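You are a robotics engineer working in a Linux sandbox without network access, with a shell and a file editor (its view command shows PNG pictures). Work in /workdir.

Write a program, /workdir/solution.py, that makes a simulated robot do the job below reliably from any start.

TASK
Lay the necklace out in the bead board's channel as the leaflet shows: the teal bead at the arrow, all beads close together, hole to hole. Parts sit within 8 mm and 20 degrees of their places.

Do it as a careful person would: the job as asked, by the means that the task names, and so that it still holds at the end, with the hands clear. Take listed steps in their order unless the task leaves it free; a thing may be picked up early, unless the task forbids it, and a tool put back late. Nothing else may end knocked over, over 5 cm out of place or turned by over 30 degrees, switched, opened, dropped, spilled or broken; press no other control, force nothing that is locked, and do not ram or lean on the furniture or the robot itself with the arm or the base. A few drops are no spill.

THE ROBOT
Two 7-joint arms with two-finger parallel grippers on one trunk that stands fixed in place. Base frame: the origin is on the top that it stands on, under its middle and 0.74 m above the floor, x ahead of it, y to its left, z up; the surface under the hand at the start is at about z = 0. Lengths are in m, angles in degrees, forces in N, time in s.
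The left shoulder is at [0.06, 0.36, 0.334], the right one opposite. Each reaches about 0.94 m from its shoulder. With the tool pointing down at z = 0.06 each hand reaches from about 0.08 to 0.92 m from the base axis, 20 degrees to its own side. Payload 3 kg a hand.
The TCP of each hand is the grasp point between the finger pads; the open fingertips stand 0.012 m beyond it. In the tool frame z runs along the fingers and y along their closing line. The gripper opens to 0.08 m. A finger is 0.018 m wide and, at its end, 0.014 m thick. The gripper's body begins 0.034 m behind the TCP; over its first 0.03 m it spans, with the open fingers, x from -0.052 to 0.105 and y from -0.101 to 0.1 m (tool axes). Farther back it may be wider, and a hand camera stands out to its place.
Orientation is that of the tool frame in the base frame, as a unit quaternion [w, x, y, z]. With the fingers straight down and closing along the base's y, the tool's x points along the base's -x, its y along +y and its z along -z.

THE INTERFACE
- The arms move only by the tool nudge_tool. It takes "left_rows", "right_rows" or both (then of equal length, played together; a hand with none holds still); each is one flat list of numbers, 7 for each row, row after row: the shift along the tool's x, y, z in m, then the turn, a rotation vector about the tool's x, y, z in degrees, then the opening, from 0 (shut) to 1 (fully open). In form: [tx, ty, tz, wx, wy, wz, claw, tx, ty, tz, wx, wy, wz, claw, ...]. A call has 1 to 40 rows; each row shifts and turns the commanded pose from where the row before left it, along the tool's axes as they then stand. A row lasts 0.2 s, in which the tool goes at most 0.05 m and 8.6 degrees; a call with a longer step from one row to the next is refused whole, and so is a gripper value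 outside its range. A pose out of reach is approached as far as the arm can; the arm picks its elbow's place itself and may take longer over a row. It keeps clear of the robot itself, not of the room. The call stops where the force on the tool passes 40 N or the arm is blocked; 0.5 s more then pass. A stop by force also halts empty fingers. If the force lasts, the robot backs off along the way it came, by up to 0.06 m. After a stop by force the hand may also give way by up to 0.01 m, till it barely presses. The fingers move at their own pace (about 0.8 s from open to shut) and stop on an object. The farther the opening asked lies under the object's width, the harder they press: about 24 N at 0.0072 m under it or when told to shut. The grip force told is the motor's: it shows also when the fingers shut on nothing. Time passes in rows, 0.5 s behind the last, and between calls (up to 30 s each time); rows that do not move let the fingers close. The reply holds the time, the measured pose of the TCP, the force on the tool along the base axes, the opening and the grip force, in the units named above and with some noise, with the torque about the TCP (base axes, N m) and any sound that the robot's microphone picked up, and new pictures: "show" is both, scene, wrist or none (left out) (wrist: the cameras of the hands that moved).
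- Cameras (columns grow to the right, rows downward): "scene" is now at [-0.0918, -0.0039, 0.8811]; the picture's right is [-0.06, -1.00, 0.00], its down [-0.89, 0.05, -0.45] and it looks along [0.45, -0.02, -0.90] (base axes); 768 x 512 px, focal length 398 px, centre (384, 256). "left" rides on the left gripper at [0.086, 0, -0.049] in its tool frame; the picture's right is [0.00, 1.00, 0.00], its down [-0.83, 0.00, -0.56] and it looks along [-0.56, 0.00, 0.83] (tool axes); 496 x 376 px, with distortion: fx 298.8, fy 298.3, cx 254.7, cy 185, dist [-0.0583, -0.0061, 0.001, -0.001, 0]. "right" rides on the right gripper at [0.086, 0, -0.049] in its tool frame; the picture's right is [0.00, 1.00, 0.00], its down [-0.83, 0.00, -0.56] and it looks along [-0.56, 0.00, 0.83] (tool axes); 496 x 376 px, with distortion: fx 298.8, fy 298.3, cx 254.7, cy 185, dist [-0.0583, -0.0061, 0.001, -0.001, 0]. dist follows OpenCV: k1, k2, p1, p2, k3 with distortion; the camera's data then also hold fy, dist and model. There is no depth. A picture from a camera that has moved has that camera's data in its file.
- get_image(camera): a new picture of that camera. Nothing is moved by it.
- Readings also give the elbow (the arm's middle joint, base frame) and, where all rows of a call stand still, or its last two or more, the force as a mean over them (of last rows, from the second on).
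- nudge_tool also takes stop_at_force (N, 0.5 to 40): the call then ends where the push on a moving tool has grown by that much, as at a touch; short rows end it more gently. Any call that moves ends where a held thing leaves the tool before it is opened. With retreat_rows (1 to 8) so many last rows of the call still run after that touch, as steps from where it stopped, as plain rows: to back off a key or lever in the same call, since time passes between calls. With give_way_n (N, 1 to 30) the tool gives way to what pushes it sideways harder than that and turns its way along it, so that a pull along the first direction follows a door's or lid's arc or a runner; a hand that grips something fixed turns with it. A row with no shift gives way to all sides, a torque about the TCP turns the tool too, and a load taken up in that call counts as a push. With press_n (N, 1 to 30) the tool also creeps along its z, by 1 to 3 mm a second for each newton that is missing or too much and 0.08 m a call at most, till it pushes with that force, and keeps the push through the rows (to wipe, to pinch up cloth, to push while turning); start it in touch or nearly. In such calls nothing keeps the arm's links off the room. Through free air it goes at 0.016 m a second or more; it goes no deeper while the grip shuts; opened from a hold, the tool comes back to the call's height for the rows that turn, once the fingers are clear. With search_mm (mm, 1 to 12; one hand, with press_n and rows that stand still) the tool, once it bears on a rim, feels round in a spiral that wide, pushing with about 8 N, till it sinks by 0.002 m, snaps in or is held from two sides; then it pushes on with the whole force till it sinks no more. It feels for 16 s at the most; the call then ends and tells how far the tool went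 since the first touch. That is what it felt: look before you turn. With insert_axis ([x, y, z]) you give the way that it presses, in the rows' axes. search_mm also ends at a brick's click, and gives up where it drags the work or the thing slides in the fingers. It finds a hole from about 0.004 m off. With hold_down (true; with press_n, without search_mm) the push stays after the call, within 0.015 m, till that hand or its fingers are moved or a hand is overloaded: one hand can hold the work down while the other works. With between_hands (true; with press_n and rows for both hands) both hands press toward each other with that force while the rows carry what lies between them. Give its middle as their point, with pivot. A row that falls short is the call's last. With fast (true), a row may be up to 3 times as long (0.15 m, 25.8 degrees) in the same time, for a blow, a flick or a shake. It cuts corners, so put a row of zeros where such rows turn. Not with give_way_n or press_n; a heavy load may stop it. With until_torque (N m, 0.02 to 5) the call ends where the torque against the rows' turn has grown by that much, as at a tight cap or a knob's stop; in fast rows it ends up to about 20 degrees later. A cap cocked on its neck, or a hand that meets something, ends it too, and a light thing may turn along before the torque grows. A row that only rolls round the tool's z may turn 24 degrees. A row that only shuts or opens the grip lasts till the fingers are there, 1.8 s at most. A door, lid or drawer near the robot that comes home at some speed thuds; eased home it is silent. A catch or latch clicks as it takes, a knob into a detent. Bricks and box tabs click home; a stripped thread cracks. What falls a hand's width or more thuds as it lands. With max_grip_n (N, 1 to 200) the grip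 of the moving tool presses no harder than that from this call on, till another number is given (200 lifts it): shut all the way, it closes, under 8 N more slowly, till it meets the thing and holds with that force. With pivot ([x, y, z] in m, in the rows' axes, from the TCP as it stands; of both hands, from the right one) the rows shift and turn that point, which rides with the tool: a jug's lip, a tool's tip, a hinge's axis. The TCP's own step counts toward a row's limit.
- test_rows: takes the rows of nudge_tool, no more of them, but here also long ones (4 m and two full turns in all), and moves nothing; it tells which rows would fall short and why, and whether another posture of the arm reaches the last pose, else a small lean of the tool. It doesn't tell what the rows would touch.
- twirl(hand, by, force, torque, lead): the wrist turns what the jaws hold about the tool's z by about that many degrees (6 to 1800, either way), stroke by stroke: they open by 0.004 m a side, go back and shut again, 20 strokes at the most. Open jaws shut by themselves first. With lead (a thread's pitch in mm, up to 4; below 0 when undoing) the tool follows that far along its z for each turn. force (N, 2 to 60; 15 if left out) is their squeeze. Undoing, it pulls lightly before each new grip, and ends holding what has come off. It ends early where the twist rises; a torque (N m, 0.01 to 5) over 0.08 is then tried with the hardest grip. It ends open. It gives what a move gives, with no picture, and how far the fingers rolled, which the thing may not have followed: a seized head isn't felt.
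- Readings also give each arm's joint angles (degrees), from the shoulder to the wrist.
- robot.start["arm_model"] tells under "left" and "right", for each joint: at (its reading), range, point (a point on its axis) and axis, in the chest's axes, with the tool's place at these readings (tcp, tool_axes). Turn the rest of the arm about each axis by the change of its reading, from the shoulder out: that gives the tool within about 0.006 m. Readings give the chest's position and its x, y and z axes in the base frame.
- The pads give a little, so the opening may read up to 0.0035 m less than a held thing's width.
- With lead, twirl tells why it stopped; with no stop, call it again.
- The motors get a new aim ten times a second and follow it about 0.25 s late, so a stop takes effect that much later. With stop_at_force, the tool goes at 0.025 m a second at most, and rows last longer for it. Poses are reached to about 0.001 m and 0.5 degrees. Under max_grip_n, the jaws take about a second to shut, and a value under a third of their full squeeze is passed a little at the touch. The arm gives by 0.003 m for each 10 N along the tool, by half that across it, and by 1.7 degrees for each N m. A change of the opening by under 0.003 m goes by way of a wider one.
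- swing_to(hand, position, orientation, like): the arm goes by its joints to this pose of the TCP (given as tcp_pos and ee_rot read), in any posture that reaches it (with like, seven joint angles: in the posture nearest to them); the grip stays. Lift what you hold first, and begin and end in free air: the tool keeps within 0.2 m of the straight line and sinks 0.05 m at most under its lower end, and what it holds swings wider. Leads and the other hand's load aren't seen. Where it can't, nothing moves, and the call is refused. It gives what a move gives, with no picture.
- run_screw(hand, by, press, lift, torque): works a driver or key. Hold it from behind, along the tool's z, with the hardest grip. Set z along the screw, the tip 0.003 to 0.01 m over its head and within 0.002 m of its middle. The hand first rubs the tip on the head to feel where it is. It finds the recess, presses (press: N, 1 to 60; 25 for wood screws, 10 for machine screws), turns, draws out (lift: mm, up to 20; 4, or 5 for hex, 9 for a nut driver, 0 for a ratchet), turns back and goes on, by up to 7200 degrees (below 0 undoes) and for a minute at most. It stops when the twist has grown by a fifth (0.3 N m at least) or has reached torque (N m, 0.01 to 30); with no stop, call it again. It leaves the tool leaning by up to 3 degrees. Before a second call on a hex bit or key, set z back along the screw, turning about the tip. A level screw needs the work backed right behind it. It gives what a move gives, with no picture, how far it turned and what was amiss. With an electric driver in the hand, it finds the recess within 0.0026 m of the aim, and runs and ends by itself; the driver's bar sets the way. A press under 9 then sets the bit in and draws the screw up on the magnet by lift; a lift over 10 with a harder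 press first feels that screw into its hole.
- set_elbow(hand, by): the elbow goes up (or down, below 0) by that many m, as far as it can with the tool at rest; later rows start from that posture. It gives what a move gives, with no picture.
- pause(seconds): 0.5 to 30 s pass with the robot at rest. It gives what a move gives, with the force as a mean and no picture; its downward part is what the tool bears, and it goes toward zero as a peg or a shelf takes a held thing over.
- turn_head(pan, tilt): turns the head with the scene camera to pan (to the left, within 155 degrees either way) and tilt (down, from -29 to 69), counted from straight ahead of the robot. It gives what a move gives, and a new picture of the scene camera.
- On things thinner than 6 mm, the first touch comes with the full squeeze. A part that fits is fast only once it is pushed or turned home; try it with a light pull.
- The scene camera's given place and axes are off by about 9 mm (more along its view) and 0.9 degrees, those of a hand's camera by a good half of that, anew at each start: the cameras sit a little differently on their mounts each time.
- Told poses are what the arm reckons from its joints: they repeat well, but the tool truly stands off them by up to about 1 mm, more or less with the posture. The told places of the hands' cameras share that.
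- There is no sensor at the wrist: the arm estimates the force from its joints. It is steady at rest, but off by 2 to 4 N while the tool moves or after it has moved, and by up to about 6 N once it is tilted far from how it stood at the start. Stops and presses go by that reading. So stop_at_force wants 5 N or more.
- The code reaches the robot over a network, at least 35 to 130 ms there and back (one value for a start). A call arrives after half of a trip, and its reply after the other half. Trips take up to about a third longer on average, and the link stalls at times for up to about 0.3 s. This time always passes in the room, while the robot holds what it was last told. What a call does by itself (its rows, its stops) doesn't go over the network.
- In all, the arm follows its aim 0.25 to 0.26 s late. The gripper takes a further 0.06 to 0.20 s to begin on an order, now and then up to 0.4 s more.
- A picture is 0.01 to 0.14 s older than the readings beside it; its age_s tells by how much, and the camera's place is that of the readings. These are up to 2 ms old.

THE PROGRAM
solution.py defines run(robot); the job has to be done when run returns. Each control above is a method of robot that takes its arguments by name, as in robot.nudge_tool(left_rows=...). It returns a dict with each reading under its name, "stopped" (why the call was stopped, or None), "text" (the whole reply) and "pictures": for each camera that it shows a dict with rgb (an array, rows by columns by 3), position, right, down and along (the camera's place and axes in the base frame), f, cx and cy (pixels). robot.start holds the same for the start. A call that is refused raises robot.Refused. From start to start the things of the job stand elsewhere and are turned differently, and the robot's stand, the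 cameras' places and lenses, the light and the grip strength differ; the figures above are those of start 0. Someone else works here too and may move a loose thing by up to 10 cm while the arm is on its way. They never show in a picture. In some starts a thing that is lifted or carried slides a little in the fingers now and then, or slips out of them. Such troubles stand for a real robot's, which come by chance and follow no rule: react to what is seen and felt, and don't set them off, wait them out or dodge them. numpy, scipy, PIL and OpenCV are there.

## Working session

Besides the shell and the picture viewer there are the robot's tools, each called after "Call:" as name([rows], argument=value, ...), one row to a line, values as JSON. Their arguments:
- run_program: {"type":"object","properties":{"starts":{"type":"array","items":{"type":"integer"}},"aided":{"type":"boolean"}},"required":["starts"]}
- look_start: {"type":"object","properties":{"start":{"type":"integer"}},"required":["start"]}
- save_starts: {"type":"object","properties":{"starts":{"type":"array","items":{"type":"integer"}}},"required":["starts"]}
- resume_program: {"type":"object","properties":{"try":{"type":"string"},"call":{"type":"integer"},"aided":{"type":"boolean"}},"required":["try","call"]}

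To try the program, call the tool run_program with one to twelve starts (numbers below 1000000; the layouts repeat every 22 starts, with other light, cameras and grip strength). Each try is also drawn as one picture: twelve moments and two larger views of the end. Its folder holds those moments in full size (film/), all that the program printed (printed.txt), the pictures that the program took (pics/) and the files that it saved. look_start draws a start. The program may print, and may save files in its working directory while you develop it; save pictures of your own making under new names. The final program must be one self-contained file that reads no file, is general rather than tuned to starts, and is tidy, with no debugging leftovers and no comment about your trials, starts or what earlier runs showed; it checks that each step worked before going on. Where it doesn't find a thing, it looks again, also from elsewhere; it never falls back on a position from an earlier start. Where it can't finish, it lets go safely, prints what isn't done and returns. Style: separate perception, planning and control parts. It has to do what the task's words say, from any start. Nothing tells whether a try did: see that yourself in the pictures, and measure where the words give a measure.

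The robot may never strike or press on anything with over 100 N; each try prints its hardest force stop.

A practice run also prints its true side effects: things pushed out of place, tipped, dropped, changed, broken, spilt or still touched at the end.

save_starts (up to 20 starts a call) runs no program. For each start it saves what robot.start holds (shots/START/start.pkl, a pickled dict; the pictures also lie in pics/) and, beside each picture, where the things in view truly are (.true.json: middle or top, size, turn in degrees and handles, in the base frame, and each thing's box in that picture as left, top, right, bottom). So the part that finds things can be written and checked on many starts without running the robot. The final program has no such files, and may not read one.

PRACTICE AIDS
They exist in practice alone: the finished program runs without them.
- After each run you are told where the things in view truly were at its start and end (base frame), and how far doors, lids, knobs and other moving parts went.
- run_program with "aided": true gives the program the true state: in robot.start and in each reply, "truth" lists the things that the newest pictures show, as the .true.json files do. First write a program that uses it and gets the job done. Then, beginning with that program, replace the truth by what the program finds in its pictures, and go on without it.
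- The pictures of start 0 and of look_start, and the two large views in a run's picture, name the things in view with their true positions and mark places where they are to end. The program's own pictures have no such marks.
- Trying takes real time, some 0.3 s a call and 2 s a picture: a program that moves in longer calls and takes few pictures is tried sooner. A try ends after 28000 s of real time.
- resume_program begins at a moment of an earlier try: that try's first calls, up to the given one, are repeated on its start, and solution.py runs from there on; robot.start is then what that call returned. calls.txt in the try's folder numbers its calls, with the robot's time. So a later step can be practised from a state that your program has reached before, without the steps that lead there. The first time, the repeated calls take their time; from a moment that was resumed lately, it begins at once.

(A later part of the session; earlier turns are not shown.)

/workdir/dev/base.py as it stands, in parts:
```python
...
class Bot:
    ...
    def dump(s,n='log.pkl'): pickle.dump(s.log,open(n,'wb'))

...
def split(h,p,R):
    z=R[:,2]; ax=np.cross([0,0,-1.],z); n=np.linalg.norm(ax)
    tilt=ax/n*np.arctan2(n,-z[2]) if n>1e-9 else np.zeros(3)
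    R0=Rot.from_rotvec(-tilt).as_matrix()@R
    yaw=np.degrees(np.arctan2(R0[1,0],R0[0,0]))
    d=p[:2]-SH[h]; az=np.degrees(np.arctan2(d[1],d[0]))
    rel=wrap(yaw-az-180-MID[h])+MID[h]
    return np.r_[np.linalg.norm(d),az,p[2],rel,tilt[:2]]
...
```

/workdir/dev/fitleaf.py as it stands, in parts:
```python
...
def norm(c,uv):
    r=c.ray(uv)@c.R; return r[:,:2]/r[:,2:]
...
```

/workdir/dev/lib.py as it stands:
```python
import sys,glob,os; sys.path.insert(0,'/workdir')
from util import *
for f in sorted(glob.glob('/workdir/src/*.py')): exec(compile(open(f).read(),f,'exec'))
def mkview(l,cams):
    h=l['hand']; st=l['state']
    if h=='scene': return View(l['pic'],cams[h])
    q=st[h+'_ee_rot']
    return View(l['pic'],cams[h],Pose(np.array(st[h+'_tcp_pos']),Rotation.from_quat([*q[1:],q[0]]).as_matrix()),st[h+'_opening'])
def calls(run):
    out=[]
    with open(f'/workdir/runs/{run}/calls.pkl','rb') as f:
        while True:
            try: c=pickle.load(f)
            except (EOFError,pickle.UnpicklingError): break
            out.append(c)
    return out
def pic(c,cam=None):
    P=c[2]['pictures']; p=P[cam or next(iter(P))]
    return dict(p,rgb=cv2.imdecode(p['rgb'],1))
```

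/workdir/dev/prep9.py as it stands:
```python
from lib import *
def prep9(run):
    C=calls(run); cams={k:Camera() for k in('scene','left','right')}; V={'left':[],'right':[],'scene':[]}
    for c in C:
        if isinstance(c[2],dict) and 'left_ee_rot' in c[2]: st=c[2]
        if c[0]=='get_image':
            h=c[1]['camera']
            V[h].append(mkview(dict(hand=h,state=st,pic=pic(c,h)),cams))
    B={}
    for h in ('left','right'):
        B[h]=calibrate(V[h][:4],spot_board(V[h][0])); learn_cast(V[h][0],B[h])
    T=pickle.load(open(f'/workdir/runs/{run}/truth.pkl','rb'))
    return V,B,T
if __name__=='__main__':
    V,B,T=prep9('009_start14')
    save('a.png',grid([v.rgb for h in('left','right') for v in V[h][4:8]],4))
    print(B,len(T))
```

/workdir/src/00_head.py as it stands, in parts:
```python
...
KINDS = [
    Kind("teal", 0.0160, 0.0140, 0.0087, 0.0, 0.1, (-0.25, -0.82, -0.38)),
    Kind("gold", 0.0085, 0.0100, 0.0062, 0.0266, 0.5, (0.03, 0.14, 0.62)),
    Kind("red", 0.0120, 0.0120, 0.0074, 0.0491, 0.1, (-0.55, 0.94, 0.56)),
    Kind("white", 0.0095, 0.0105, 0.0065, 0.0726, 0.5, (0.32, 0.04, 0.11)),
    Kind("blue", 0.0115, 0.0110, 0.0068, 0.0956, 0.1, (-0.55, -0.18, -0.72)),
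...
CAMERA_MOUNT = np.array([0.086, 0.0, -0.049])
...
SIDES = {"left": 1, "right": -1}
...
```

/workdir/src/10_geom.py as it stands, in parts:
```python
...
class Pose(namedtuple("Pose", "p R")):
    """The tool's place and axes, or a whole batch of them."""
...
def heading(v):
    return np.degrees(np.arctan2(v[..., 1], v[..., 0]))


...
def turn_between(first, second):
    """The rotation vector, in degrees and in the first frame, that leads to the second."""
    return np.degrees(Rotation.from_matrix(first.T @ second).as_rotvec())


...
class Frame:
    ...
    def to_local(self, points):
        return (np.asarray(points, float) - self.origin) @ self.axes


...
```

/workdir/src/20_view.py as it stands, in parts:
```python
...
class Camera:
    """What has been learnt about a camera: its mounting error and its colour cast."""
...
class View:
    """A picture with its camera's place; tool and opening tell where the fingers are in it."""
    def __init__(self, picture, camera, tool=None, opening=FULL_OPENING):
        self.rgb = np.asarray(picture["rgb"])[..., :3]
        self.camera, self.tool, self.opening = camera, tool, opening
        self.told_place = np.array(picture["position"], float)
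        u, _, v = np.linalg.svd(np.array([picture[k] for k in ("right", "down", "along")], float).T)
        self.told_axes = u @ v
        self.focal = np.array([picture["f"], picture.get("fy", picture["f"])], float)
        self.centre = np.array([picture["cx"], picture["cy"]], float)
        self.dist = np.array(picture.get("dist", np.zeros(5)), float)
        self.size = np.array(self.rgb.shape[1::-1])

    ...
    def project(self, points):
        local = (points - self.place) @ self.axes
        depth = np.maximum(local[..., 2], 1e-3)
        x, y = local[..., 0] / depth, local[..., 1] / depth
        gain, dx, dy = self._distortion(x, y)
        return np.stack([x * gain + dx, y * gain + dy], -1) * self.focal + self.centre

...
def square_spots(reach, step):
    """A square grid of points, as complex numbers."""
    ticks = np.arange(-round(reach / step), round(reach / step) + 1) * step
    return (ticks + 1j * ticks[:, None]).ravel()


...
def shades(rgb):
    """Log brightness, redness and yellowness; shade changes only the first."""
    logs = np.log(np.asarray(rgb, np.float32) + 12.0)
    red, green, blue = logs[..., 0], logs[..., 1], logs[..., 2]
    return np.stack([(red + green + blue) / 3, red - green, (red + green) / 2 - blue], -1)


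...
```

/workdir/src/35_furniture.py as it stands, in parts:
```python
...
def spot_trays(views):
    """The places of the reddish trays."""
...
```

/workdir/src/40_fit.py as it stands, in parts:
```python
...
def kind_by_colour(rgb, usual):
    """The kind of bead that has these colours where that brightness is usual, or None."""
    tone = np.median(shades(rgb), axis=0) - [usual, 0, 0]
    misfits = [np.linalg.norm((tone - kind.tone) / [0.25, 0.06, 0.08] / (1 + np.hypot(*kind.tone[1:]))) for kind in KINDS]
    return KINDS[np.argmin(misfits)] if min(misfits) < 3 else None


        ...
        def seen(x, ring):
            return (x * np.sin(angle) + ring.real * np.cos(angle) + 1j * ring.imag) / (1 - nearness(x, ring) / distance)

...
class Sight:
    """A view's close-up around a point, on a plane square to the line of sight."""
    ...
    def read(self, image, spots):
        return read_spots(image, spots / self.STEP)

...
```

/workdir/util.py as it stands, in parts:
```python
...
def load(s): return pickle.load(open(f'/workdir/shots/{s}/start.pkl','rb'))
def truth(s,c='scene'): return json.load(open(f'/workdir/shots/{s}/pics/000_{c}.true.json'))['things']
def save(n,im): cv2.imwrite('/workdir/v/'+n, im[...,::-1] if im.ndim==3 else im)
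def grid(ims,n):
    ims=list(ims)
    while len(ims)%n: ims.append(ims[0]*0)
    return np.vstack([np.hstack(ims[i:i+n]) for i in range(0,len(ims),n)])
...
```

```bash
cd /workdir && cat > dev/pv.py <<'E'
# usage: pv.py run n1 n2 ...   -> v/pv.png
import sys; sys.path.insert(0,'/workdir'); sys.path.insert(0,'/workdir/dev')
from util import *
def calls(run):
    out=[]
    with open(f'/workdir/runs/{run}/calls.pkl','rb') as f:
        while True:
            try: c=pickle.load(f)
            except (EOFError,pickle.UnpicklingError): break
            out.append(c)
    return out
ims=[]; C=None
for a in sys.argv[1:]:
    if '_' in a: C=calls(a); continue
    n=int(a)
    while not (isinstance(C[n][2],dict) and C[n][2].get('pictures')): n-=1
    p=next(iter(C[n][2]['pictures'].values())); im=cv2.resize(cv2.imdecode(p['rgb'],1),(496,376))
    cv2.putText(im,str(n),(4,16),0,0.6,(255,0,0),2); ims.append(im)
save('pv.png',grid(ims,min(3,len(ims))))
E
python3 dev/pv.py 015_start1 266 272 303 015_start16 533 563 566; python3 - <<'E'
import sys; sys.path.insert(0,'/workdir/dev')
from lib import *
C=calls('015_start1')
for n in (271,273,274): r=C[n][2]; print(C[n][0], r['left_tcp_pos'], r['left_ee_rot'], r['left_force'], r['left_moment'], r['left_opening'])
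for t in C[273][2]['truth']: print(t['name'],t['centre'],t.get('size'),t['yaw'])
E
```

```text
nudge_tool [0.3585, 0.4831, 0.0564] [0.008, 0.98, 0.192, -0.043] [-0.3, 0.6, 2.8] [0.06, 0.02, -0.21] 0.0264
nudge_tool [0.3583, 0.482, 0.0244] [0.009, 0.98, 0.192, -0.043] [0.8, 0.2, 1.9] [0.03, 0.05, -0.15] 0.0264
nudge_tool [0.3587, 0.4823, 0.0717] [0.008, 0.98, 0.192, -0.043] [0.5, 0.9, -1.3] [-0.12, 0.17, -0.27] 0.0264
orange faceted bead [0.354, 0.481, 0.01] [0.019, 0.02, 0.02] -179.0
green barrel bead [0.422, 0.438, 0.009] [0.021, 0.019, 0.019] -89.0
purple faceted bead [0.209, 0.373, 0.009] [0.018, 0.018, 0.018] -6.0
pink barrel bead [0.509, 0.379, 0.008] [0.018, 0.016, 0.016] 12.0
grooved sorting board [0.319, 0.345, 0.006] [0.22, 0.15, 0.013] -90.0
pack of clasps [0.67, 0.51, 0.03] [0.12, 0.09, 0.06] -93.0
```

View /workdir/v/pv.png

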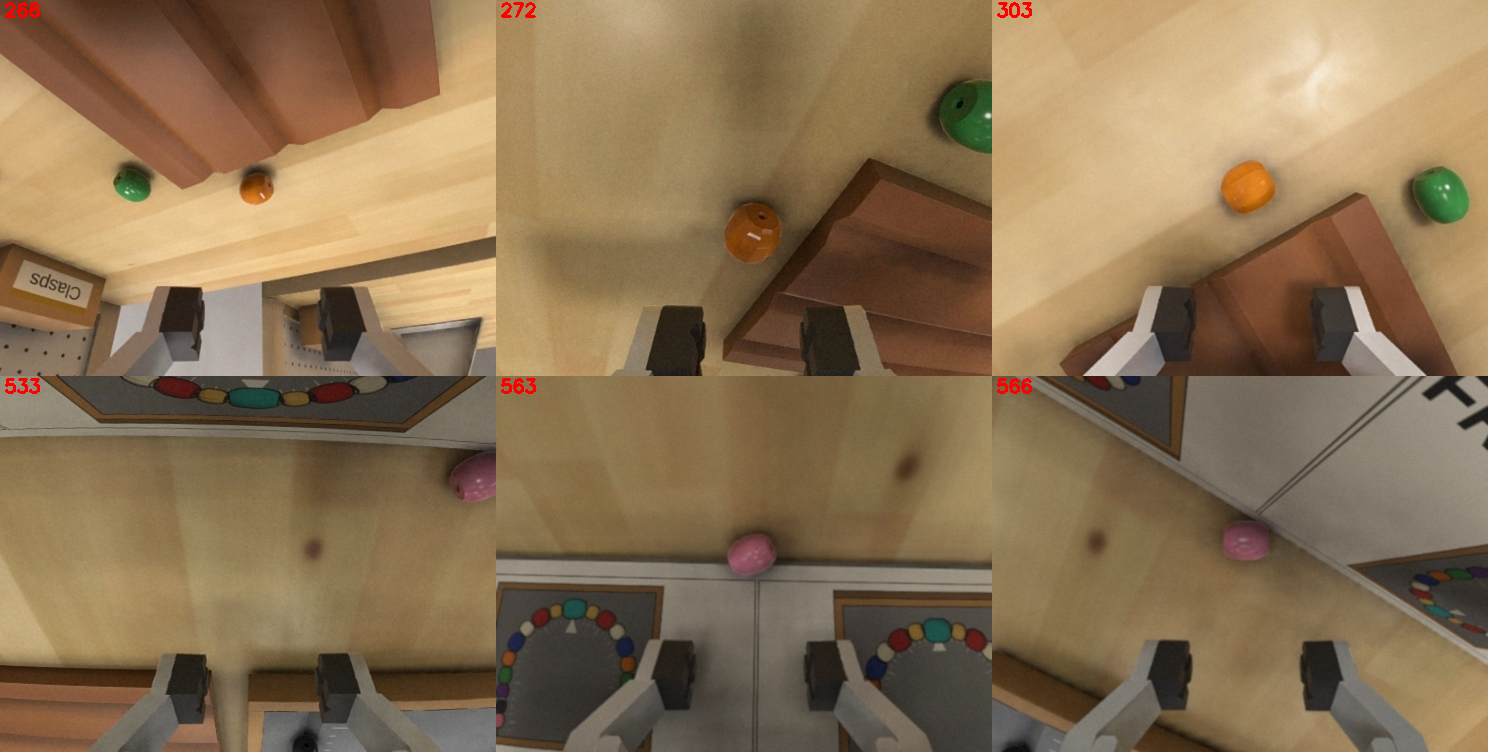

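```bash
cd /workdir && python3 dev/pv.py 015_start16 503 507 530 945 950 955; python3 - <<'E'
import sys; sys.path.insert(0,'/workdir/dev')
from lib import *
np.set_printoptions(precision=1,suppress=True)
def notes(run):
    out=[]
    with open(f'/workdir/runs/{run}/notes.pkl','rb') as f:
        while True:
            try: out.append(pickle.load(f))
            except EOFError: return out
def pose(r,h):
    q=r[h+'_ee_rot']; return Pose(np.array(r[h+'_tcp_pos']),Rotation.from_quat([*q[1:],q[0]]).as_matrix())
for run in ('015_start1','015_start16'):
    C=calls(run); N=notes(run)
    for a,b,c in zip(N,N[1:],N[2:]):
        if a['what']=='hover' and b['what']=='held' and a['truth'] and b['truth'] and c['truth']:
            h=a['views'][0][1]
            g=pose(C[a['call']+2][2],h); p=pose(C[b['call']-1][2],h); r=pose(C[b['call']+1][2],h)
            t0=(a['truth']['centre']-g.p)@g.R; t1=(b['truth']['centre']-p.p)@p.R; t2=(c['truth']['centre']-r.p)@r.R
            f=(b['fit'][0]-p.p)@p.R; n=(b['centre']-p.p)@p.R
            print(a['call'],a['kind'],h[0],'nominal',n*1e3,'t0',(t0-n)*1e3,'held',(t1-n)*1e3,'fit',(f-n)*1e3,'after',(t2-n)*1e3, 'sc %.2f'%b['fit'][2])
    last={}
    if run.endswith('16'):
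        for n,c in enumerate(C):
            if isinstance(c[2],dict) and c[2].get('pictures'):
                for t in c[2].get('truth',[]):
                    if 'pink' in t['name'] and t['centre'][1]>-0.05 and t['centre']!=last: print(n,t['centre']); last=t['centre']
E
```

```text
73 teal r nominal [0. 0. 4.] t0 [-1.2  0.7 -1.3] held [-1.3  0.3 -0.3] fit [-0.6  1.1 -0. ] after [-1.2 -1.2  0.5] sc 0.66
93 gold r nominal [-2.5  0.   7.5] t0 [-0.2 -1.6  0.7] held [-0.5 -0.  -0.4] fit [0.4 1.  0. ] after [-0.5 -1.6 -0.3] sc 0.73
113 gold r nominal [-2.5 -0.   7.5] t0 [-0.1 -0.6  0.4] held [ 0.4 -0.4 -0.8] fit [ 0.2 -1.  -0. ] after [0.1 1.4 0.3] sc 0.68
137 red l nominal [ 0. -0.  9.] t0 [ 1.7 -0.2 -1.3] held [ 1.4  0.3 -1.3] fit [0.4 1.8 0.7] after [ 1.6 -1.9  0.1] sc 0.68
163 red r nominal [ 0. -0.  4.] t0 [ 0.6 -0.6 -1. ] held [ 0.2 -0.2 -1.5] fit [-1.5 -0.4 -0.2] after [1.1 1.  0.2] sc 0.66
185 white l nominal [-2.5 -0.   6. ] t0 [2.2 0.8 0.1] held [ 1.1 -0.2 -0.8] fit [1.2 1.9 0. ] after [ 1.5 -2.6  1. ] sc 0.56
210 white r nominal [-0.  0.  4.] t0 [-1.2  1.  -1.1] held [-0.2 -0.2 -0.3] fit [-0.8 -0.5  0. ] after [-0.2  1.1  1. ] sc 0.64
230 blue r nominal [-0.  0.  4.] t0 [-1.3  1.1 -0.6] held [-1.5  0.3 -0.9] fit [-2.2  1.1 -0.1] after [-0.7 -1.9  0.1] sc 0.70
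250 blue r nominal [ 0. -0.  6.] t0 [-0.2 -0.6  0.3] held [-0.   0.2  1. ] fit [ 1.3  0.2 -0.1] after [-0.1 -0.5  0.3] sc 0.73
724 orange r nominal [-0.  -0.   7.5] t0 [-0.7 -0.5 -0.1] held [-0.3  0.3 -0.9] fit [-1.1  0.1  0.1] after [-0.   0.7  0.2] sc 0.71
746 green l nominal [-2.5  0.   7.5] t0 [ 2.1 -0.2 -0.4] held [ 1.3 -0.8 -0.7] fit [0.7 1.5 1.1] after [ 1.3 -1.8  0.6] sc 0.70
766 green l nominal [-5.  -0.   7.5] t0 [ 1.2 -0.6  0.4] held [ 1.3 -0.4 -0.2] fit [0.5 1.9 0.9] after [ 0.1 -2.5  1.1] sc 0.58
786 purple l nominal [ 5. -0.  9.] t0 [ 1.6 -0.5  0.3] held [1.  0.8 0.7] fit [ 0.7 -1.7  1. ] after [1.5 2.  0.8] sc 0.76
842 purple r nominal [-0.   0.   7.5] t0 [ 1.3  0.  -1.5] held [ 1.4  0.3 -1.5] fit [-0.2  0.1 -0.3] after [1.8 0.3 0.6] sc 0.68
864 black l nominal [-0. -0.  9.] t0 [ 2.4 -0.3 -1.2] held [ 1.2 -0.5 -0.9] fit [-0.5  1.3  0. ] after [ 1.2 -2.3 -0.2] sc 0.60
884 black l nominal [-2.5 -0.   9. ] t0 [ 1.3  1.1 -1.1] held [ 1.  -0.1 -1.2] fit [-1.2  1.3 -0. ] after [ 1.2 -1.3  0.6] sc 0.65
924 pink l nominal [ 0.  -0.   7.5] t0 [0.2 1.1 0.3] held [-1.9 -0.6  0. ] fit [-0.5  1.3  0. ] after [-1.  -1.6  1.3] sc 0.62
73 teal r nominal [-0. -0.  4.] t0 [ 1.9 -1.  -1.1] held [ 1.6 -0.3 -0.9] fit [1.8 1.3 0. ] after [ 2.5 -2.2  1.2] sc 0.68
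99 gold r nominal [-5.   0.   7.5] t0 [-0.4 -0.9 -1. ] held [-0.4 -0.4 -2.7] fit [-3.5  1.6  0.4] after [-0.1 -0.9 -0.2] sc 0.67
119 gold r nominal [-0.  -0.   7.5] t0 [ 0.4 -1.5 -0.2] held [ 0.5  0.6 -0.7] fit [-0.3 -0.8 -0. ] after [-0.   2.1  1.2] sc 0.72
139 red r nominal [ 0.  -0.   7.5] t0 [-2.4 -0.1 -0.5] held [-1.6 -0.1  0.2] fit [-0.1  1.3 -0. ] after [-2.1 -0.3 -0.3] sc 0.40
205 red r nominal [0. 0. 4.] t0 [ 0.9 -1.2  0.6] held [ 1.  -0.1  0.7] fit [ 2.1 -0.6 -0.1] after [0.1 1.8 1.1] sc 0.71
228 white l nominal [ 0. -0.  6.] t0 [0.6 1.3 1. ] held [ 0.6 -0.4  0.2] fit [2.  0.7 0. ] after [ 0.4 -1.4  1.7] sc 0.67
248 white l nominal [-2.5  0.   6. ] t0 [ 0.4  1.1 -0.5] held [ 0.2 -0.2 -1.2] fit [-2.5 -0.7 -0. ] after [0.3 0.3 0.8] sc 0.69
268 blue l nominal [-0.  -0.   7.5] t0 [ 1.1  1.3 -1. ] held [ 0.3 -0.6 -1.6] fit [-1.5  1.1  0.1] after [ 0.7 -1.8 -0.1] sc 0.74
291 blue r nominal [-0. -0.  6.] t0 [-0.2 -1.  -0.3] held [-0.1  0.2  1.7] fit [ 2.6 -0.2 -0.1] after [-0.6  1.1  1.6] sc 0.68
311 orange r nominal [-0.   0.   7.5] t0 [-1.9 -0.3 -0.2] held [-1.7 -0.6 -0.6] fit [-2.7  0.3  0.5] after [-1.4 -0.7  0.9] sc 0.78
334 orange r nominal [0. 0. 6.] t0 [-1.3  0.  -1.2] held [-1.2 -0.1 -1.3] fit [-3.3  0.   0. ] after [-0.6  0.1  0.7] sc 0.68
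356 green l nominal [ 0. -0.  6.] t0 [ 2.4  0.2 -0.6] held [ 2.1 -0.6 -1.9] fit [-1.   0.2  0. ] after [ 1.7 -1.   1.3] sc 0.64
376 green l nominal [0. 0. 6.] t0 [-0.1  0.4 -1.7] held [ 0.2 -0.7 -1.6] fit [-2.   0.2  0.1] after [-0.4 -1.2  0.5] sc 0.62
401 purple r nominal [-0. -0.  6.] t0 [-1.3 -1.5 -0.8] held [-0.6 -0.3 -0.4] fit [-2.5  0.4  0.1] after [-0.5  0.   1.1] sc 0.66
421 purple r nominal [-2.5  0.   9. ] t0 [-1.5 -1.4 -0.1] held [-0.8 -0.3 -0.3] fit [-0.2 -0.2 -0.3] after [-0.8 -0.7  2. ] sc 0.65
44 [0.478, 0.107, 0.008]
334 [0.516, 0.036, 0.008]
369 [0.515, 0.026, 0.008]
```

View /workdir/v/pv.png

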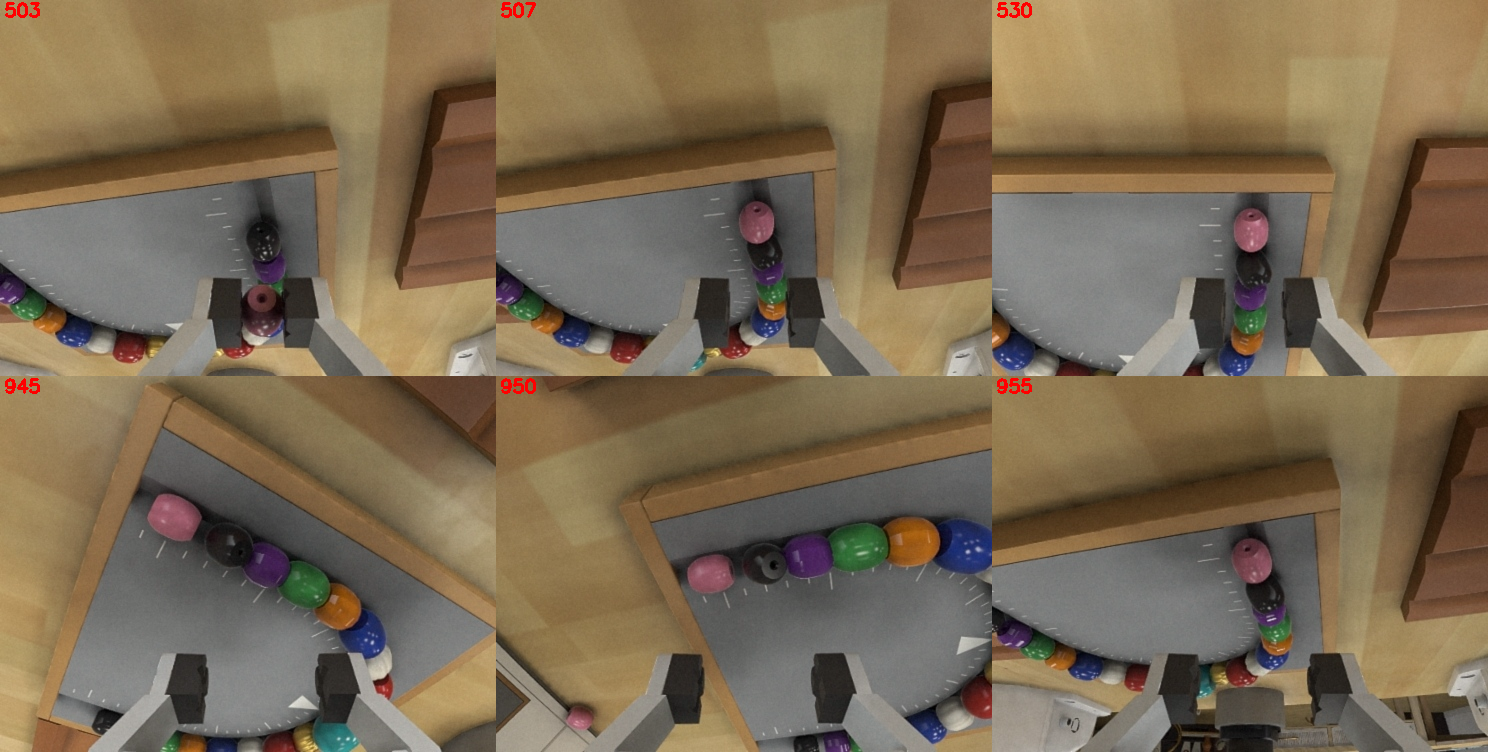

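```bash
cd /workdir && cat >> dev/lib.py <<'E'
def notes(run):
    out=[]
    with open(f'/workdir/runs/{run}/notes.pkl','rb') as f:
        while True:
            try: out.append(pickle.load(f))
            except EOFError: return out
def pose_of(r,h):
    q=r[h+'_ee_rot']; return Pose(np.array(r[h+'_tcp_pos']),Rotation.from_quat([*q[1:],q[0]]).as_matrix())
def view_of(C,v):
    n,h,mount,cast=v; k=n-1
    while not (isinstance(C[k][2],dict) and h+'_tcp_pos' in C[k][2]): k-=1
    return View(pic(C[n]),Camera(mount,cast),pose_of(C[k][2],h),C[k][2][h+'_opening'])
E
python3 - <<'E'
import sys; sys.path.insert(0,'/workdir/dev')
from lib import *
np.set_printoptions(precision=1,suppress=True)
run='015_start1'
C=calls(run); N=notes(run)
print(C[79][2].keys(), {k:v for k,v in C[79][2]['pictures']['right'].items() if k!='rgb'})
for b in N:
    if b['what'] in ('held',):
        v=view_of(C,b['views'][0]); p=v.tool; h=b['views'][0][1]
        nxt=C[b['call']-1][2]
        print(b['call'],h[0],(v.told_place-p.p)@p.R*1e3, 'world',(v.told_place-p.p-p.R@CAMERA_MOUNT)*1e3, 'rot', turn_between(p.R,v.told_axes), 'yaw',heading(p.R[:,0]).round(), v.project(b['fit'][0]))
E
```

```text
dict_keys(['stopped', 'text', 'taken', 'truth', 'pictures']) {'position': array([ 0.2, -0. ,  0.1]), 'right': array([-1. , -0.1, -0. ]), 'down': array([-0.1,  0.8,  0.6]), 'along': array([-0. ,  0.6, -0.8]), 'f': 298.8, 'cx': 254.7, 'cy': 185.0, 'fy': 298.3, 'dist': array([-0.1, -0. ,  0. , -0. ,  0. ]), 'model': 'radial', 'age_s': 0.024}
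79 r [ 86.6   1.3 -48.6] world [-1.2 -0.7 -0.4] rot [-26.8 -26.9  87. ] yaw -86.0 [261.  323.4]
99 r [ 86.2   0.9 -48.9] world [-0.8 -0.5 -0.1] rot [-26.8 -26.9  87. ] yaw -68.0 [261.  314.6]
119 r [ 85.4  -1.1 -48.8] world [-1.2 -0.3 -0.1] rot [-26.9 -26.6  87.1] yaw 76.0 [260.8 314.7]
143 l [ 86.5   1.6 -48.3] world [-1.1 -1.2 -0.8] rot [-26.8 -26.8  87. ] yaw -53.0 [256.8 328. ]
169 r [ 84.9  -0.5 -49. ] world [-0.9 -0.7 -0.1] rot [-26.8 -26.8  87.1] yaw 61.0 [261.2 321.7]
191 l [ 85.5   1.8 -48.3] world [-1.5 -1.1 -0.7] rot [-26.7 -26.8  87.1] yaw -37.0 [257.5 343.8]
216 r [ 85.2  -0.6 -48.8] world [-1.  -0.1 -0.2] rot [-26.9 -26.8  87.1] yaw 45.0 [261.2 320.9]
236 r [ 85.1   0.6 -49.3] world [-1.  -0.2  0.3] rot [-26.7 -26.7  86.7] yaw -22.0 [261.3 323.1]
256 r [ 84.5   0.2 -48.6] world [-1.2 -0.9 -0.2] rot [-26.8 -26.7  87.1] yaw 29.0 [260.9 311.8]
730 r [ 85.    0.3 -48.6] world [-1.  -0.5 -0.3] rot [-26.7 -26.8  87.1] yaw 14.0 [261.2 312. ]
752 l [ 85.3   1.1 -47.9] world [-0.8 -1.2 -1. ] rot [-26.7 -26.9  87. ] yaw 4.0 [257.8 335.8]
772 l [ 85.7   1.5 -48. ] world [-1.1 -1.1 -0.9] rot [-26.7 -26.7  87. ] yaw -26.0 [257.2 342.7]
792 l [ 86.9  -1.4 -48.3] world [-1.  -1.1 -0.9] rot [-26.9 -26.8  87.2] yaw 164.0 [255.2 316.4]
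848 r [ 84.7   0.2 -48.7] world [-1.2 -0.5 -0.1] rot [-26.7 -26.8  87.1] yaw 13.0 [260.9 311. ]
870 l [ 84.9   1.3 -48. ] world [-1.  -1.4 -1. ] rot [-26.6 -26.8  87.2] yaw 4.0 [257.4 331.3]
890 l [ 85.    1.1 -48.2] world [-0.9 -1.1 -0.8] rot [-26.8 -26.7  87. ] yaw 4.0 [256.6 337. ]
910 l [ 84.6   1.  -48.1] world [-1.1 -1.3 -0.9] rot [-26.7 -26.7  87. ] yaw 14.0 [240.9 331.9]
930 l [ 84.8   1.  -48. ] world [-1.2 -1.1 -1. ] rot [-26.7 -26.8  87. ] yaw 4.0 [257.3 336.3]
```

```bash
cd /workdir && python3 - <<'E'
import sys; sys.path.insert(0,'/workdir/dev')
from lib import *
np.set_printoptions(precision=2,suppress=True)
for run in ('015_start1','015_start16'):
  C=calls(run); N=notes(run)
  for side in SIDES:
    O=[];E=[];P=[]
    for b in N:
        if b['views'][-1][1]==side and b['what']=='inspect' and len(b['views'])==2 and b['truth'] and b['views'][0][1]==side:
            o=np.mean([ (v:=view_of(C,w)).told_place-v.tool.p-v.tool.R@CAMERA_MOUNT for w in b['views']],0)
            O.append(o*1e3); E.append((b['fit'][0]-b['truth']['centre'])*1e3)
    O=np.array(O);E=np.array(E)
    print(run,side,len(O),'offset',O.mean(0),O.std(0),'err',E.mean(0),E.std(0),'after',(E-O).mean(0),(E-O).std(0))
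import pickle
for s in range(0,8):
    st=load(s)
    print(s,[ (np.array(st['pictures'][h]['position'])-pose_of(st,h).p-pose_of(st,h).R@CAMERA_MOUNT)*1e3 for h in SIDES])
E
```

```text
015_start1 left 11 offset [-1.01 -1.13 -0.84] [0.1  0.1  0.09] err [-0.85 -1.68 -0.27] [0.44 0.49 0.33] after [ 0.17 -0.55  0.57] [0.42 0.47 0.35]
015_start1 right 20 offset [-1.06 -0.64  0.04] [0.1  0.12 0.25] err [-0.98 -0.35 -0.41] [0.27 0.34 0.25] after [ 0.08  0.29 -0.45] [0.27 0.33 0.3 ]
015_start16 left 6 offset [-1.29 -0.57 -0.78] [0.18 0.09 0.16] err [-1.18 -0.97 -0.89] [0.18 0.45 0.5 ] after [ 0.11 -0.4  -0.11] [0.26 0.43 0.37]
015_start16 right 16 offset [-1.11 -0.09  0.01] [0.12 0.12 0.14] err [-1.51 -0.09 -0.7 ] [0.32 0.25 0.51] after [-0.4   0.01 -0.71] [0.3  0.24 0.52]
0 [array([ 1.2 , -0.53, -0.6 ]), array([ 0.4 , -0.58, -0.1 ])]
1 [array([-0.6 , -1.1 , -0.93]), array([-1.2, -0.7, -0.2])]
2 [array([-1.2 , -0.83, -0.77]), array([-1.1, -0.3, -0.2])]
3 [array([-1.6, -0.2, -0.7]), array([-1.1,  0.1, -0.2])]
4 [array([-1. ,  0.2, -0.3]), array([-0.6,  0.8, -0.1])]
5 [array([ 0.5 ,  0.  , -1.73]), array([ 1.1 , -0.53, -0.3 ])]
6 [array([ 0.8, -0.4, -0.7]), array([ 0.7, -1.1,  0.2])]
7 [array([-0.8 ,  0.6 , -0.67]), array([-0.5,  1. ,  0.2])]
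```

```bash
cd /workdir && python3 - <<'E'
import sys; sys.path.insert(0,'/workdir/dev')
from lib import *
C=calls('015_start16')
for n in list(range(40,46))+list(range(320,372)):
    c=C[n]; r=c[2]
    if c[0]=='test_rows': continue
    s=[ (t['name'][:4],t['centre'],t['yaw']) for t in r.get('truth',[]) if ('pink' in t['name'] and t['centre'][1]>-0.05)]
    print(n,c[0],r.get('time'),r.get('right_tcp_pos'),s)
    if n>345: break
E
python3 dev/pv.py 015_start16 327 330 334
```

```text
40 nudge_tool 53.7 [0.4829, -0.3596, 0.3011] []
41 get_image None None []
43 nudge_tool 56.5 [0.439, -0.0582, 0.3014] []
44 get_image None None [('pink', [0.478, 0.107, 0.008], -172.0)]
320 nudge_tool 462.5 [0.2808, -0.0893, 0.0747] []
321 get_image None None []
323 nudge_tool 468.2 [0.3984, -0.359, 0.5508] []
324 swing_to 473.5 [0.4, -0.3595, 0.5503] []
326 nudge_tool 478.6 [0.4377, 0.1227, 0.0599] []
327 get_image None None [('pink', [0.478, 0.107, 0.008], -172.0)]
329 nudge_tool 484.1 [0.4279, 0.114, 0.0614] [('pink', [0.478, 0.107, 0.008], -172.0)]
330 get_image None None [('pink', [0.478, 0.107, 0.008], -172.0)]
333 nudge_tool 490.5 [0.4305, 0.1142, 0.0552] [('pink', [0.512, 0.048, 0.008], 42.0)]
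334 get_image None None [('pink', [0.516, 0.036, 0.008], 80.0)]
335 nudge_tool 493.6 [0.4298, 0.1135, 0.0148] [('pink', [0.515, 0.026, 0.008], 120.0)]
336 nudge_tool 495.0 [0.4298, 0.1135, 0.0148] [('pink', [0.515, 0.026, 0.008], 120.0)]
337 nudge_tool 496.6 [0.4291, 0.113, 0.0554] [('pink', [0.515, 0.026, 0.008], 120.0)]
339 nudge_tool 502.2 [0.2813, 0.0781, 0.0737] [('pink', [0.515, 0.026, 0.008], 120.0)]
340 get_image None None []
341 nudge_tool 505.8 [0.2817, 0.0782, 0.0347] []
342 nudge_tool 506.8 [0.2816, 0.0783, 0.0346] []
343 nudge_tool 508.4 [0.2808, 0.0782, 0.074] []
344 get_image None None []
346 nudge_tool 514.6 [0.4009, -0.3615, 0.5485] []
```

View /workdir/v/pv.png

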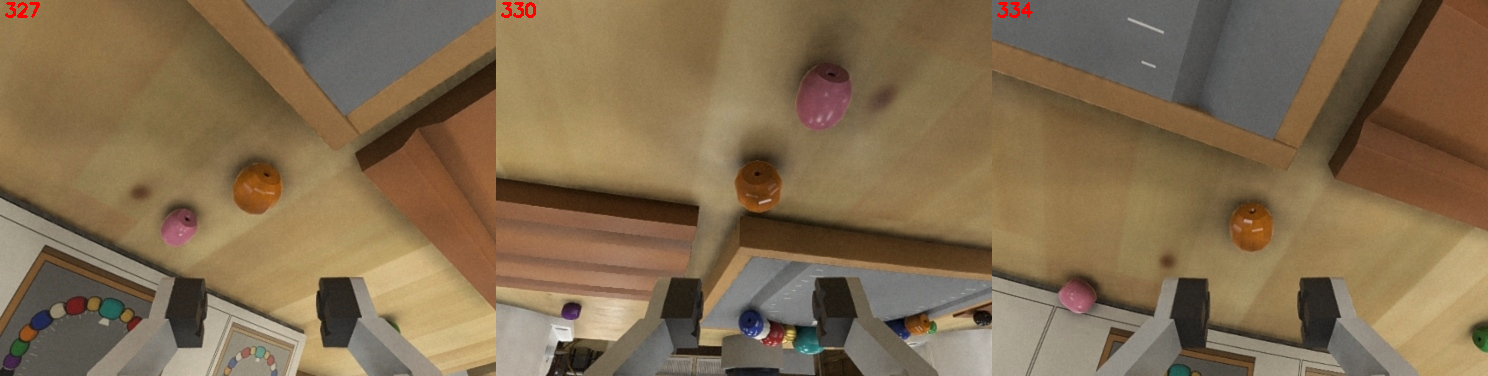

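```bash
cd /workdir && python3 - <<'E'
import re
p='src/20_view.py'; s=open(p).read()
s=s.replace('''        self.told_place = np.array(picture["position"], float)
''','''        self.told_place = tool.p + tool.R @ CAMERA_MOUNT if tool else np.array(picture["position"], float)
''')
open(p,'w').write(s)
E
cat dev/e_spot.py; cat dev/mk_survey.py; cat dev/e_plan.py; grep -c "board None" runs/015*/log.txt
```

```text
from lib import *
import time
D=pickle.load(open('survey.pkl','rb')); E=[]; ims=[]
for s,(views,bench,T) in D.items():
    t0=time.time(); S=[f for v in views for f in sightings(v,bench)]; dt=time.time()-t0
    B=spot_beads(S)
    err=[]
    for t in T:
        if 'board' in t['name']: continue
        b=min([b for b in B if b.kind.name in t['name']],key=lambda b:np.linalg.norm(b.centre-t['centre'])); err.append(b.centre-t['centre'])
    err=np.abs(err)*1000
    best=[max(f.score for f in S if f.kind is b.kind and np.linalg.norm(f.point-b.centre)<.015) for b in B]
    nv=[len({tuple(f.eye) for f in S if f.kind is b.kind and np.linalg.norm(f.point-b.centre)<.015}) for b in B]
    false=[(round(float(f.score),2),f.kind.name) for f in S if all(np.linalg.norm(f.point-b.centre)>.015 or b.kind is not f.kind for b in B)]
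    print(s,len(B),'maxerr',err.max(0).round(1),'worst %.2f'%min(best),B[np.argmin(best)].kind.name,'minviews',min(nv),'false',sorted(false)[::-1][:2],round(dt,1))
    E.append((s,bench,B,T))
pickle.dump([(s,bench,[(b.kind.name,b.centre) for b in B],T) for s,bench,B,T in E],open('layouts.pkl','wb'))
from prep9 import *
import time
D={}
for r in sorted(glob.glob('/workdir/runs/01[34]_*')+glob.glob('/workdir/runs/009_*')):
    run=r.split('/')[-1]
    if run=='014_start36': continue
    V,B,T=prep9(run); views=V['left'][4:8]+V['right'][4:8]
    b=B['left']; bench=Bench(b,spot_leaflet(views,b),spot_trays(views))
    print(run,(B['left'].origin-B['right'].origin).round(4)*1000,round(B['left'].yaw-B['right'].yaw,2),bench.leaflet.origin.round(3),bench.leaflet.yaw,len(bench.trays))
    D[int(run.split('start')[1])]=(views,bench,T)
pickle.dump(D,open('survey.pkl','wb'))
from lib import *
import time
L={l[0]%22:l for l in pickle.load(open('layouts.pkl','rb'))}; KD={k.name:k for k in KINDS}
rng=np.random.default_rng(0)
def setup(s):
    _,bench,B,T=L[s]; bench.beads=[]; true={}
    for n,c in B:
        k=KD[n]; b=Bead(k,c.copy()); bench.beads.append(b)
        t=[t for t in T if n in t['name'] and np.linalg.norm(t['centre']-c)<.012]
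        if t:
            t=t[0]; on_end=t['tilt']>60 and abs(t['centre'][2]-bench.ground(c)-k.half)<.001 and abs(k.half-k.radius)>=0
            true[b]=(np.array([*c[:2],t['centre'][2]]),UP if on_end else level(t['yaw']))
        else:
            g=bench.ground(c); tray=min(bench.trays,key=lambda t:np.linalg.norm(t.origin-c))
            true[b]=(np.array([*c[:2],k.radius+(0.0095 if g else 0)]),level(tray.yaw if g else rng.uniform(0,180)))
    return bench,true
def pitch(P): return np.degrees(np.arcsin(P.R[2,0]))
def text(m): return '%s g%d r%d k%d a%.0f d%.0f'%(m.side[0],round(pitch(m.grasp)),round(pitch(m.release)),round(np.degrees(np.arcsin(abs(m.grip.axis[1])))),m.grip.hold[0]*1e3,(FINGER_TIP-m.grip.hold[2])*1e3)
if __name__=='__main__':
  for s in map(int,sys.argv[1:]):
    bench,true=setup(s); out=[]; t0=time.time(); side='left'
    for slot in SLOTS:
        b=candidates(bench,slot)[0]; name=slot.kind.name
        vp=[next(viewpoints(bench,sd,b,rest_pose(sd),[]),None) for sd in SIDES]
        if all(v is None for v in vp): out.append(name+' NOVIEW')
        b.centre,b.axis=true[b]
        for hop in range(3):
            m=next(plan_moves(bench,b,slot,side),None)
            if m is None: out.append(name+' NONE '+str(b.centre.round(3))+str(b.axis.round(1))); break
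            side=m.side
            if m.slot is None or abs(pitch(m.grasp))>12 or abs(pitch(m.release))>12 or abs(m.grip.axis[1])>.1: out.append(name+('' if m.slot else '*')+' '+text(m))
            b.centre=m.release.p+m.release.R@m.grip.hold; b.axis=unit(m.release.R@m.grip.axis*[1,1,0])
            if m.slot: break
        b.centre,b.axis,b.slot=slot.centre(bench.board),slot.outward(bench.board),slot
    print(s,'; '.join(out),round(time.time()-t0),flush=True)
runs/015_start1/log.txt:0
runs/015_start16/log.txt:0
```

```bash
cd /workdir/dev && cat prep9.py && python3 mk_survey.py 2>&1 | cut -c1-120 && python3 - <<'E'
from lib import *
np.set_printoptions(precision=1,suppress=True)
D=pickle.load(open('survey.pkl','rb'))
names=set()
for s,(views,bench,T) in D.items():
    out=[]
    for t in T:
        names.add(t['name'])
        if 'sorting' in t['name']:
            tr=min(bench.trays,key=lambda f:np.linalg.norm(f.origin-t['centre']))
            out.append('%s %.1f'%((tr.origin-t['centre'])[:2]*1e3,(tr.yaw-t['yaw']+90)%180-90))
        if 'bead board' in t['name']: out.append('B %s'%((bench.board.origin-t['centre'])[:2]*1e3))
    print(s,out)
print(names)
E
```

```text
from lib import *
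def prep9(run):
    C=calls(run); cams={k:Camera() for k in('scene','left','right')}; V={'left':[],'right':[],'scene':[]}
    for c in C:
        if isinstance(c[2],dict) and 'left_ee_rot' in c[2]: st=c[2]
        if c[0]=='get_image':
            h=c[1]['camera']
            V[h].append(mkview(dict(hand=h,state=st,pic=pic(c,h)),cams))
    B={}
    for h in ('left','right'):
        B[h]=calibrate(V[h][:4],spot_board(V[h][0])); learn_cast(V[h][0],B[h])
    T=pickle.load(open(f'/workdir/runs/{run}/truth.pkl','rb'))
    return V,B,T
if __name__=='__main__':
    V,B,T=prep9('009_start14')
    save('a.png',grid([v.rgb for h in('left','right') for v in V[h][4:8]],4))
    print(B,len(T))
009_start0 [-0.3 -0.9  0. ] 0.3 [ 0.444 -0.088  0.   ] 4.0 2
009_start14 [-0.2  0.1  0. ] 0.23 [0.484 0.    0.   ] -1.5 2
009_start9 [0.3 0.9 0. ] 0.02 [ 0.504 -0.096  0.   ] -6.5 2
013_start22 [-0.1 -0.7  0. ] 0.49 [ 0.444 -0.084  0.   ] 3.5 2
013_start23 [0.2 0.  0. ] -0.27 [ 0.48  -0.028  0.   ] 3.5 2
013_start24 [0.9 0.5 0. ] 0.7 [ 0.496 -0.088  0.   ] -10.5 2
013_start25 [ 0.  -0.3  0. ] -0.5 [ 0.508 -0.112  0.   ] -2.5 2
013_start26 [ 0.4 -0.8  0. ] -0.2 [0.464 0.004 0.   ] 4.0 2
013_start27 [-0.2  0.4  0. ] 0.52 [0.504 0.044 0.   ] 0.5 2
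013_start28 [-0.  -0.5  0. ] -0.26 [ 0.508 -0.02   0.   ] -2.0 2
013_start29 [0.5 0.4 0. ] -0.26 [0.516 0.02  0.   ] -6.0 2
013_start30 [-0.4 -0.3  0. ] -0.31 [ 0.492 -0.068  0.   ] -3.0 2
013_start31 [-0.7  1.   0. ] -0.12 [ 0.504 -0.092  0.   ] -6.5 2
013_start32 [0.1 0.1 0. ] -0.52 [ 0.46  -0.124  0.   ] 2.0 2
014_start33 [-0.6  0.4  0. ] -0.86 [0.5   0.004 0.   ] -5.5 2
014_start34 [-0.9 -0.1  0. ] 1.18 [ 0.488 -0.016  0.   ] -2.0 2
014_start35 [-0.4  0.2  0. ] 1.14 [0.516 0.132 0.   ] 1.5 2
014_start37 [ 0.5 -0.1  0. ] 0.23 [0.52  0.084 0.   ] -0.5 2
014_start38 [0.2 0.1 0. ] 0.12 [0.524 0.068 0.   ] -2.0 2
014_start39 [-0.5 -0.2  0. ] 0.12 [0.52  0.144 0.   ] -4.0 2
014_start40 [-0.1 -0.3  0. ] -0.25 [ 0.504 -0.06   0.   ] -7.5 2
014_start41 [-0.6  0.6  0. ] -0.43 [0.496 0.072 0.   ] 0.5 2
014_start42 [0.8 0.2 0. ] -0.08 [ 0.492 -0.08   0.   ] 7.0 2
014_start43 [0.4 0.5 0. ] -0.5 [ 0.468 -0.124  0.   ] 1.0 2
0 ['B [-0.1  0.2]']
14 ['B [-0.2  0.2]']
9 ['B [0.4 0. ]']
22 ['B [ 0.2 -0.5]']
23 ['B [-0.2  0.1]']
24 ['B [0.4 0.6]']
25 ['B [ 0.5 -0. ]']
26 ['B [-0.1 -0. ]']
27 ['B [-0.4 -0.1]']
28 ['B [-0.3 -0.8]']
29 ['B [-0.7 -0.2]']
30 ['B [-0.7  0.2]']
31 ['B [-0.3 -0.4]']
32 ['B [-0.2  0.5]']
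33 ['B [-0.5  0.8]']
34 ['B [-1.   0.2]']
35 ['B [-0.2 -0.1]']
37 ['B [-0.7 -0.2]']
38 ['B [ 0.4 -0.5]']
39 ['B [-0.2 -0.7]']
40 ['B [-0.3  0.8]']
41 ['B [-0.1  0.4]']
42 ['B [ 0.5 -0.2]']
43 ['B [0.3 0. ]']
{'blue barrel bead', 'purple faceted bead', 'red barrel bead', 'orange faceted bead', 'black barrel bead', 'white melon bead', 'gold melon bead', 'green barrel bead', 'large teal barrel bead', 'bead board', 'pink barrel bead'}
```

```bash
cd /workdir/dev && cat > e_tray.py <<'E'
from lib import *
np.set_printoptions(precision=1,suppress=True)
D=pickle.load(open('survey.pkl','rb'))
def things(s):
    out=[]
    for k in (s%22,s%22+22):
        for c in ('scene','left','right'):
            try: out+=truth(k,c)
            except FileNotFoundError: pass
    return out
if __name__=='__main__':
  names=set(); W=[]
  for s,(views,bench,T) in D.items():
    out=[]; seen=set(); trays=spot_trays(views)
    for t in things(s):
        names.add(t['name'])
        if (t['name'],*t['centre']) in seen: continue
        seen.add((t['name'],*t['centre']))
        if 'sorting' in t['name']:
            tr=min(trays,key=lambda f:np.linalg.norm(f.origin-t['centre']))
            e=(tr.origin-t['centre'])[:2]*1e3; dy=(tr.yaw-t['yaw']+90)%180-90; W.append([*e,dy])
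            out.append('%s %.1f'%(e,dy))
        if 'leaflet' in t['name']: out.append('L %s %s %.1f'%(bench.leaflet.to_local(t['centre'])*1e3,t['size'],bench.leaflet.yaw-t['yaw']))
    print(s,out)
  print(names, np.std(W,0),np.abs(W).max(0))
E
python3 e_tray.py
```

```text
0 []
14 []
9 []
22 []
23 []
24 []
25 []
26 []
27 []
28 ['L [ 95.    0.3 133. ] [0.42, 0.193, 0.265] 90.0']
29 []
30 []
31 []
32 []
33 []
34 []
35 []
37 []
38 []
39 []
40 []
41 []
42 []
43 []
numpy/_core/_methods.py:222: RuntimeWarning: Degrees of freedom <= 0 for slice
  ret = _var(a, axis=axis, dtype=dtype, out=out, ddof=ddof,
numpy/_core/_methods.py:180: RuntimeWarning: invalid value encountered in divide
  arrmean = um.true_divide(arrmean, div, out=arrmean,
numpy/_core/_methods.py:214: RuntimeWarning: invalid value encountered in scalar divide
  ret = ret.dtype.type(ret / rcount)
Traceback (most recent call last):
  File "/workdir/dev/e_tray.py", line 25, in <module>
    print(names, np.std(W,0),np.abs(W).max(0))
                             ~~~~~~~~~~~~~^^^
ValueError: zero-size array to reduction operation maximum which has no identity
```

```bash
cd /workdir/dev && python3 - <<'E'
from lib import *
F={}
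for r in sorted(glob.glob('/workdir/runs/0*_start*')):
    run=r.split('/')[-1]; s=int(run.split('start')[1])%22
    if not os.path.exists(r+'/calls.pkl'): continue
    for c in calls(run):
        if isinstance(c[2],dict):
            for t in c[2].get('truth') or []:
                if 'sorting' in t['name'] or 'leaflet' in t['name']: F.setdefault(s,{})[(t['name'],*t['centre'])]=t
pickle.dump(F,open('furn.pkl','wb'))
print({s:[k[0][:4] for k in v] for s,v in F.items()})
E
sed -i 's/^    out=\[\]$/    return list(pickle.load(open("furn.pkl","rb")).get(s%22,{}).values())/' e_tray.py; python3 e_tray.py | grep -v '\[\]'
```

```text
{14: ['groo', 'leaf', 'groo'], 1: ['groo', 'groo', 'leaf', 'groo', 'groo', 'groo'], 16: ['groo', 'groo', 'leaf', 'groo', 'groo']}
14 ['[0. 1.] 0.0', 'L [ 99.    1.6 133. ] [0.42, 0.193, 0.265] 90.5', '[0. 1.] 0.0']
23 ['[ 0. -1.] 0.0', '[-1.  0.] 0.0', 'L [ 97.2   1.1 133. ] [0.42, 0.193, 0.265] 90.5', '[ 1. -1.] 0.0', '[0. 0.] 0.0', '[ 2. -1.] 0.0']
38 ['[0. 1.] 0.0', '[0. 1.] 0.0', 'L [ 97.    0.4 133. ] [0.42, 0.193, 0.265] 90.0', '[1. 1.] 0.0', '[1. 1.] 0.0']
{'grooved sorting board', 'leaflet'} [0.8 0.9 0. ] [2. 1. 0.]
```

```bash
cd /workdir/dev && cat > e_tone.py <<'E'
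from lib import *
np.set_printoptions(precision=2,suppress=True)
KD={k.name:k for k in KINDS}; R={}
for run in sys.argv[1:]:
    C=calls(run)
    for b in notes(run):
        v=view_of(C,b['views'][-1]); k=KD[b['kind']]
        if b['fit'][2]<0.3 or b['what']=='held': continue
        s=Sight(v,b['fit'][0],0.012); d=square_spots(0.006,0.001); d=d[np.abs(d)<0.006]
        rgb=s.read(s.rgb,d); tone=np.median(shades(rgb),0)-[v.brightness,0,0]
        got=kind_by_colour(rgb,v.brightness)
        R.setdefault(k.name,[]).append(tone)
        if got is not k: print(run,b['call'],b['what'],k.name,'->',got and got.name,tone)
for k in KINDS: t=np.array(R[k.name]); print(k.name,len(t),np.array(k.tone),t.mean(0),t.std(0),t.min(0),t.max(0))
E
python3 e_tone.py 015_start1 015_start16
```

```text
teal 11 [-0.25 -0.82 -0.38] [-0.3  -0.87 -0.41] [0.1  0.04 0.03] [-0.44 -0.93 -0.45] [-0.1  -0.78 -0.32]
gold 20 [0.03 0.14 0.62] [-0.03  0.21  0.77] [0.13 0.02 0.03] [-0.24  0.17  0.71] [0.19 0.23 0.84]
red 24 [-0.55  0.94  0.56] [-0.58  0.99  0.59] [0.14 0.04 0.03] [-0.87  0.89  0.51] [-0.33  1.08  0.67]
white 20 [0.32 0.04 0.11] [0.34 0.05 0.13] [0.16 0.01 0.02] [0.03 0.03 0.09] [0.7  0.07 0.16]
blue 20 [-0.55 -0.18 -0.72] [-0.59 -0.19 -0.73] [0.16 0.04 0.06] [-0.95 -0.24 -0.81] [-0.29 -0.12 -0.59]
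orange 45 [-0.32  0.48  1.23] [-0.49  0.52  1.34] [0.1  0.02 0.14] [-0.69  0.48  1.02] [-0.21  0.55  1.55]
green 20 [-0.43 -0.55  0.26] [-0.52 -0.55  0.26] [0.17 0.04 0.03] [-0.97 -0.63  0.23] [-0.17 -0.46  0.35]
purple 23 [-0.45  0.51 -0.4 ] [-0.5   0.51 -0.39] [0.16 0.06 0.05] [-0.74  0.26 -0.47] [-0.11  0.59 -0.2 ]
black 24 [-0.93  0.05  0.04] [-0.94  0.06  0.04] [0.1  0.01 0.02] [-1.12  0.04  0.01] [-0.72  0.08  0.07]
pink 38 [0.   0.46 0.1 ] [-0.05  0.49  0.13] [0.1  0.02 0.02] [-0.35  0.45  0.09] [0.18 0.52 0.17]
```

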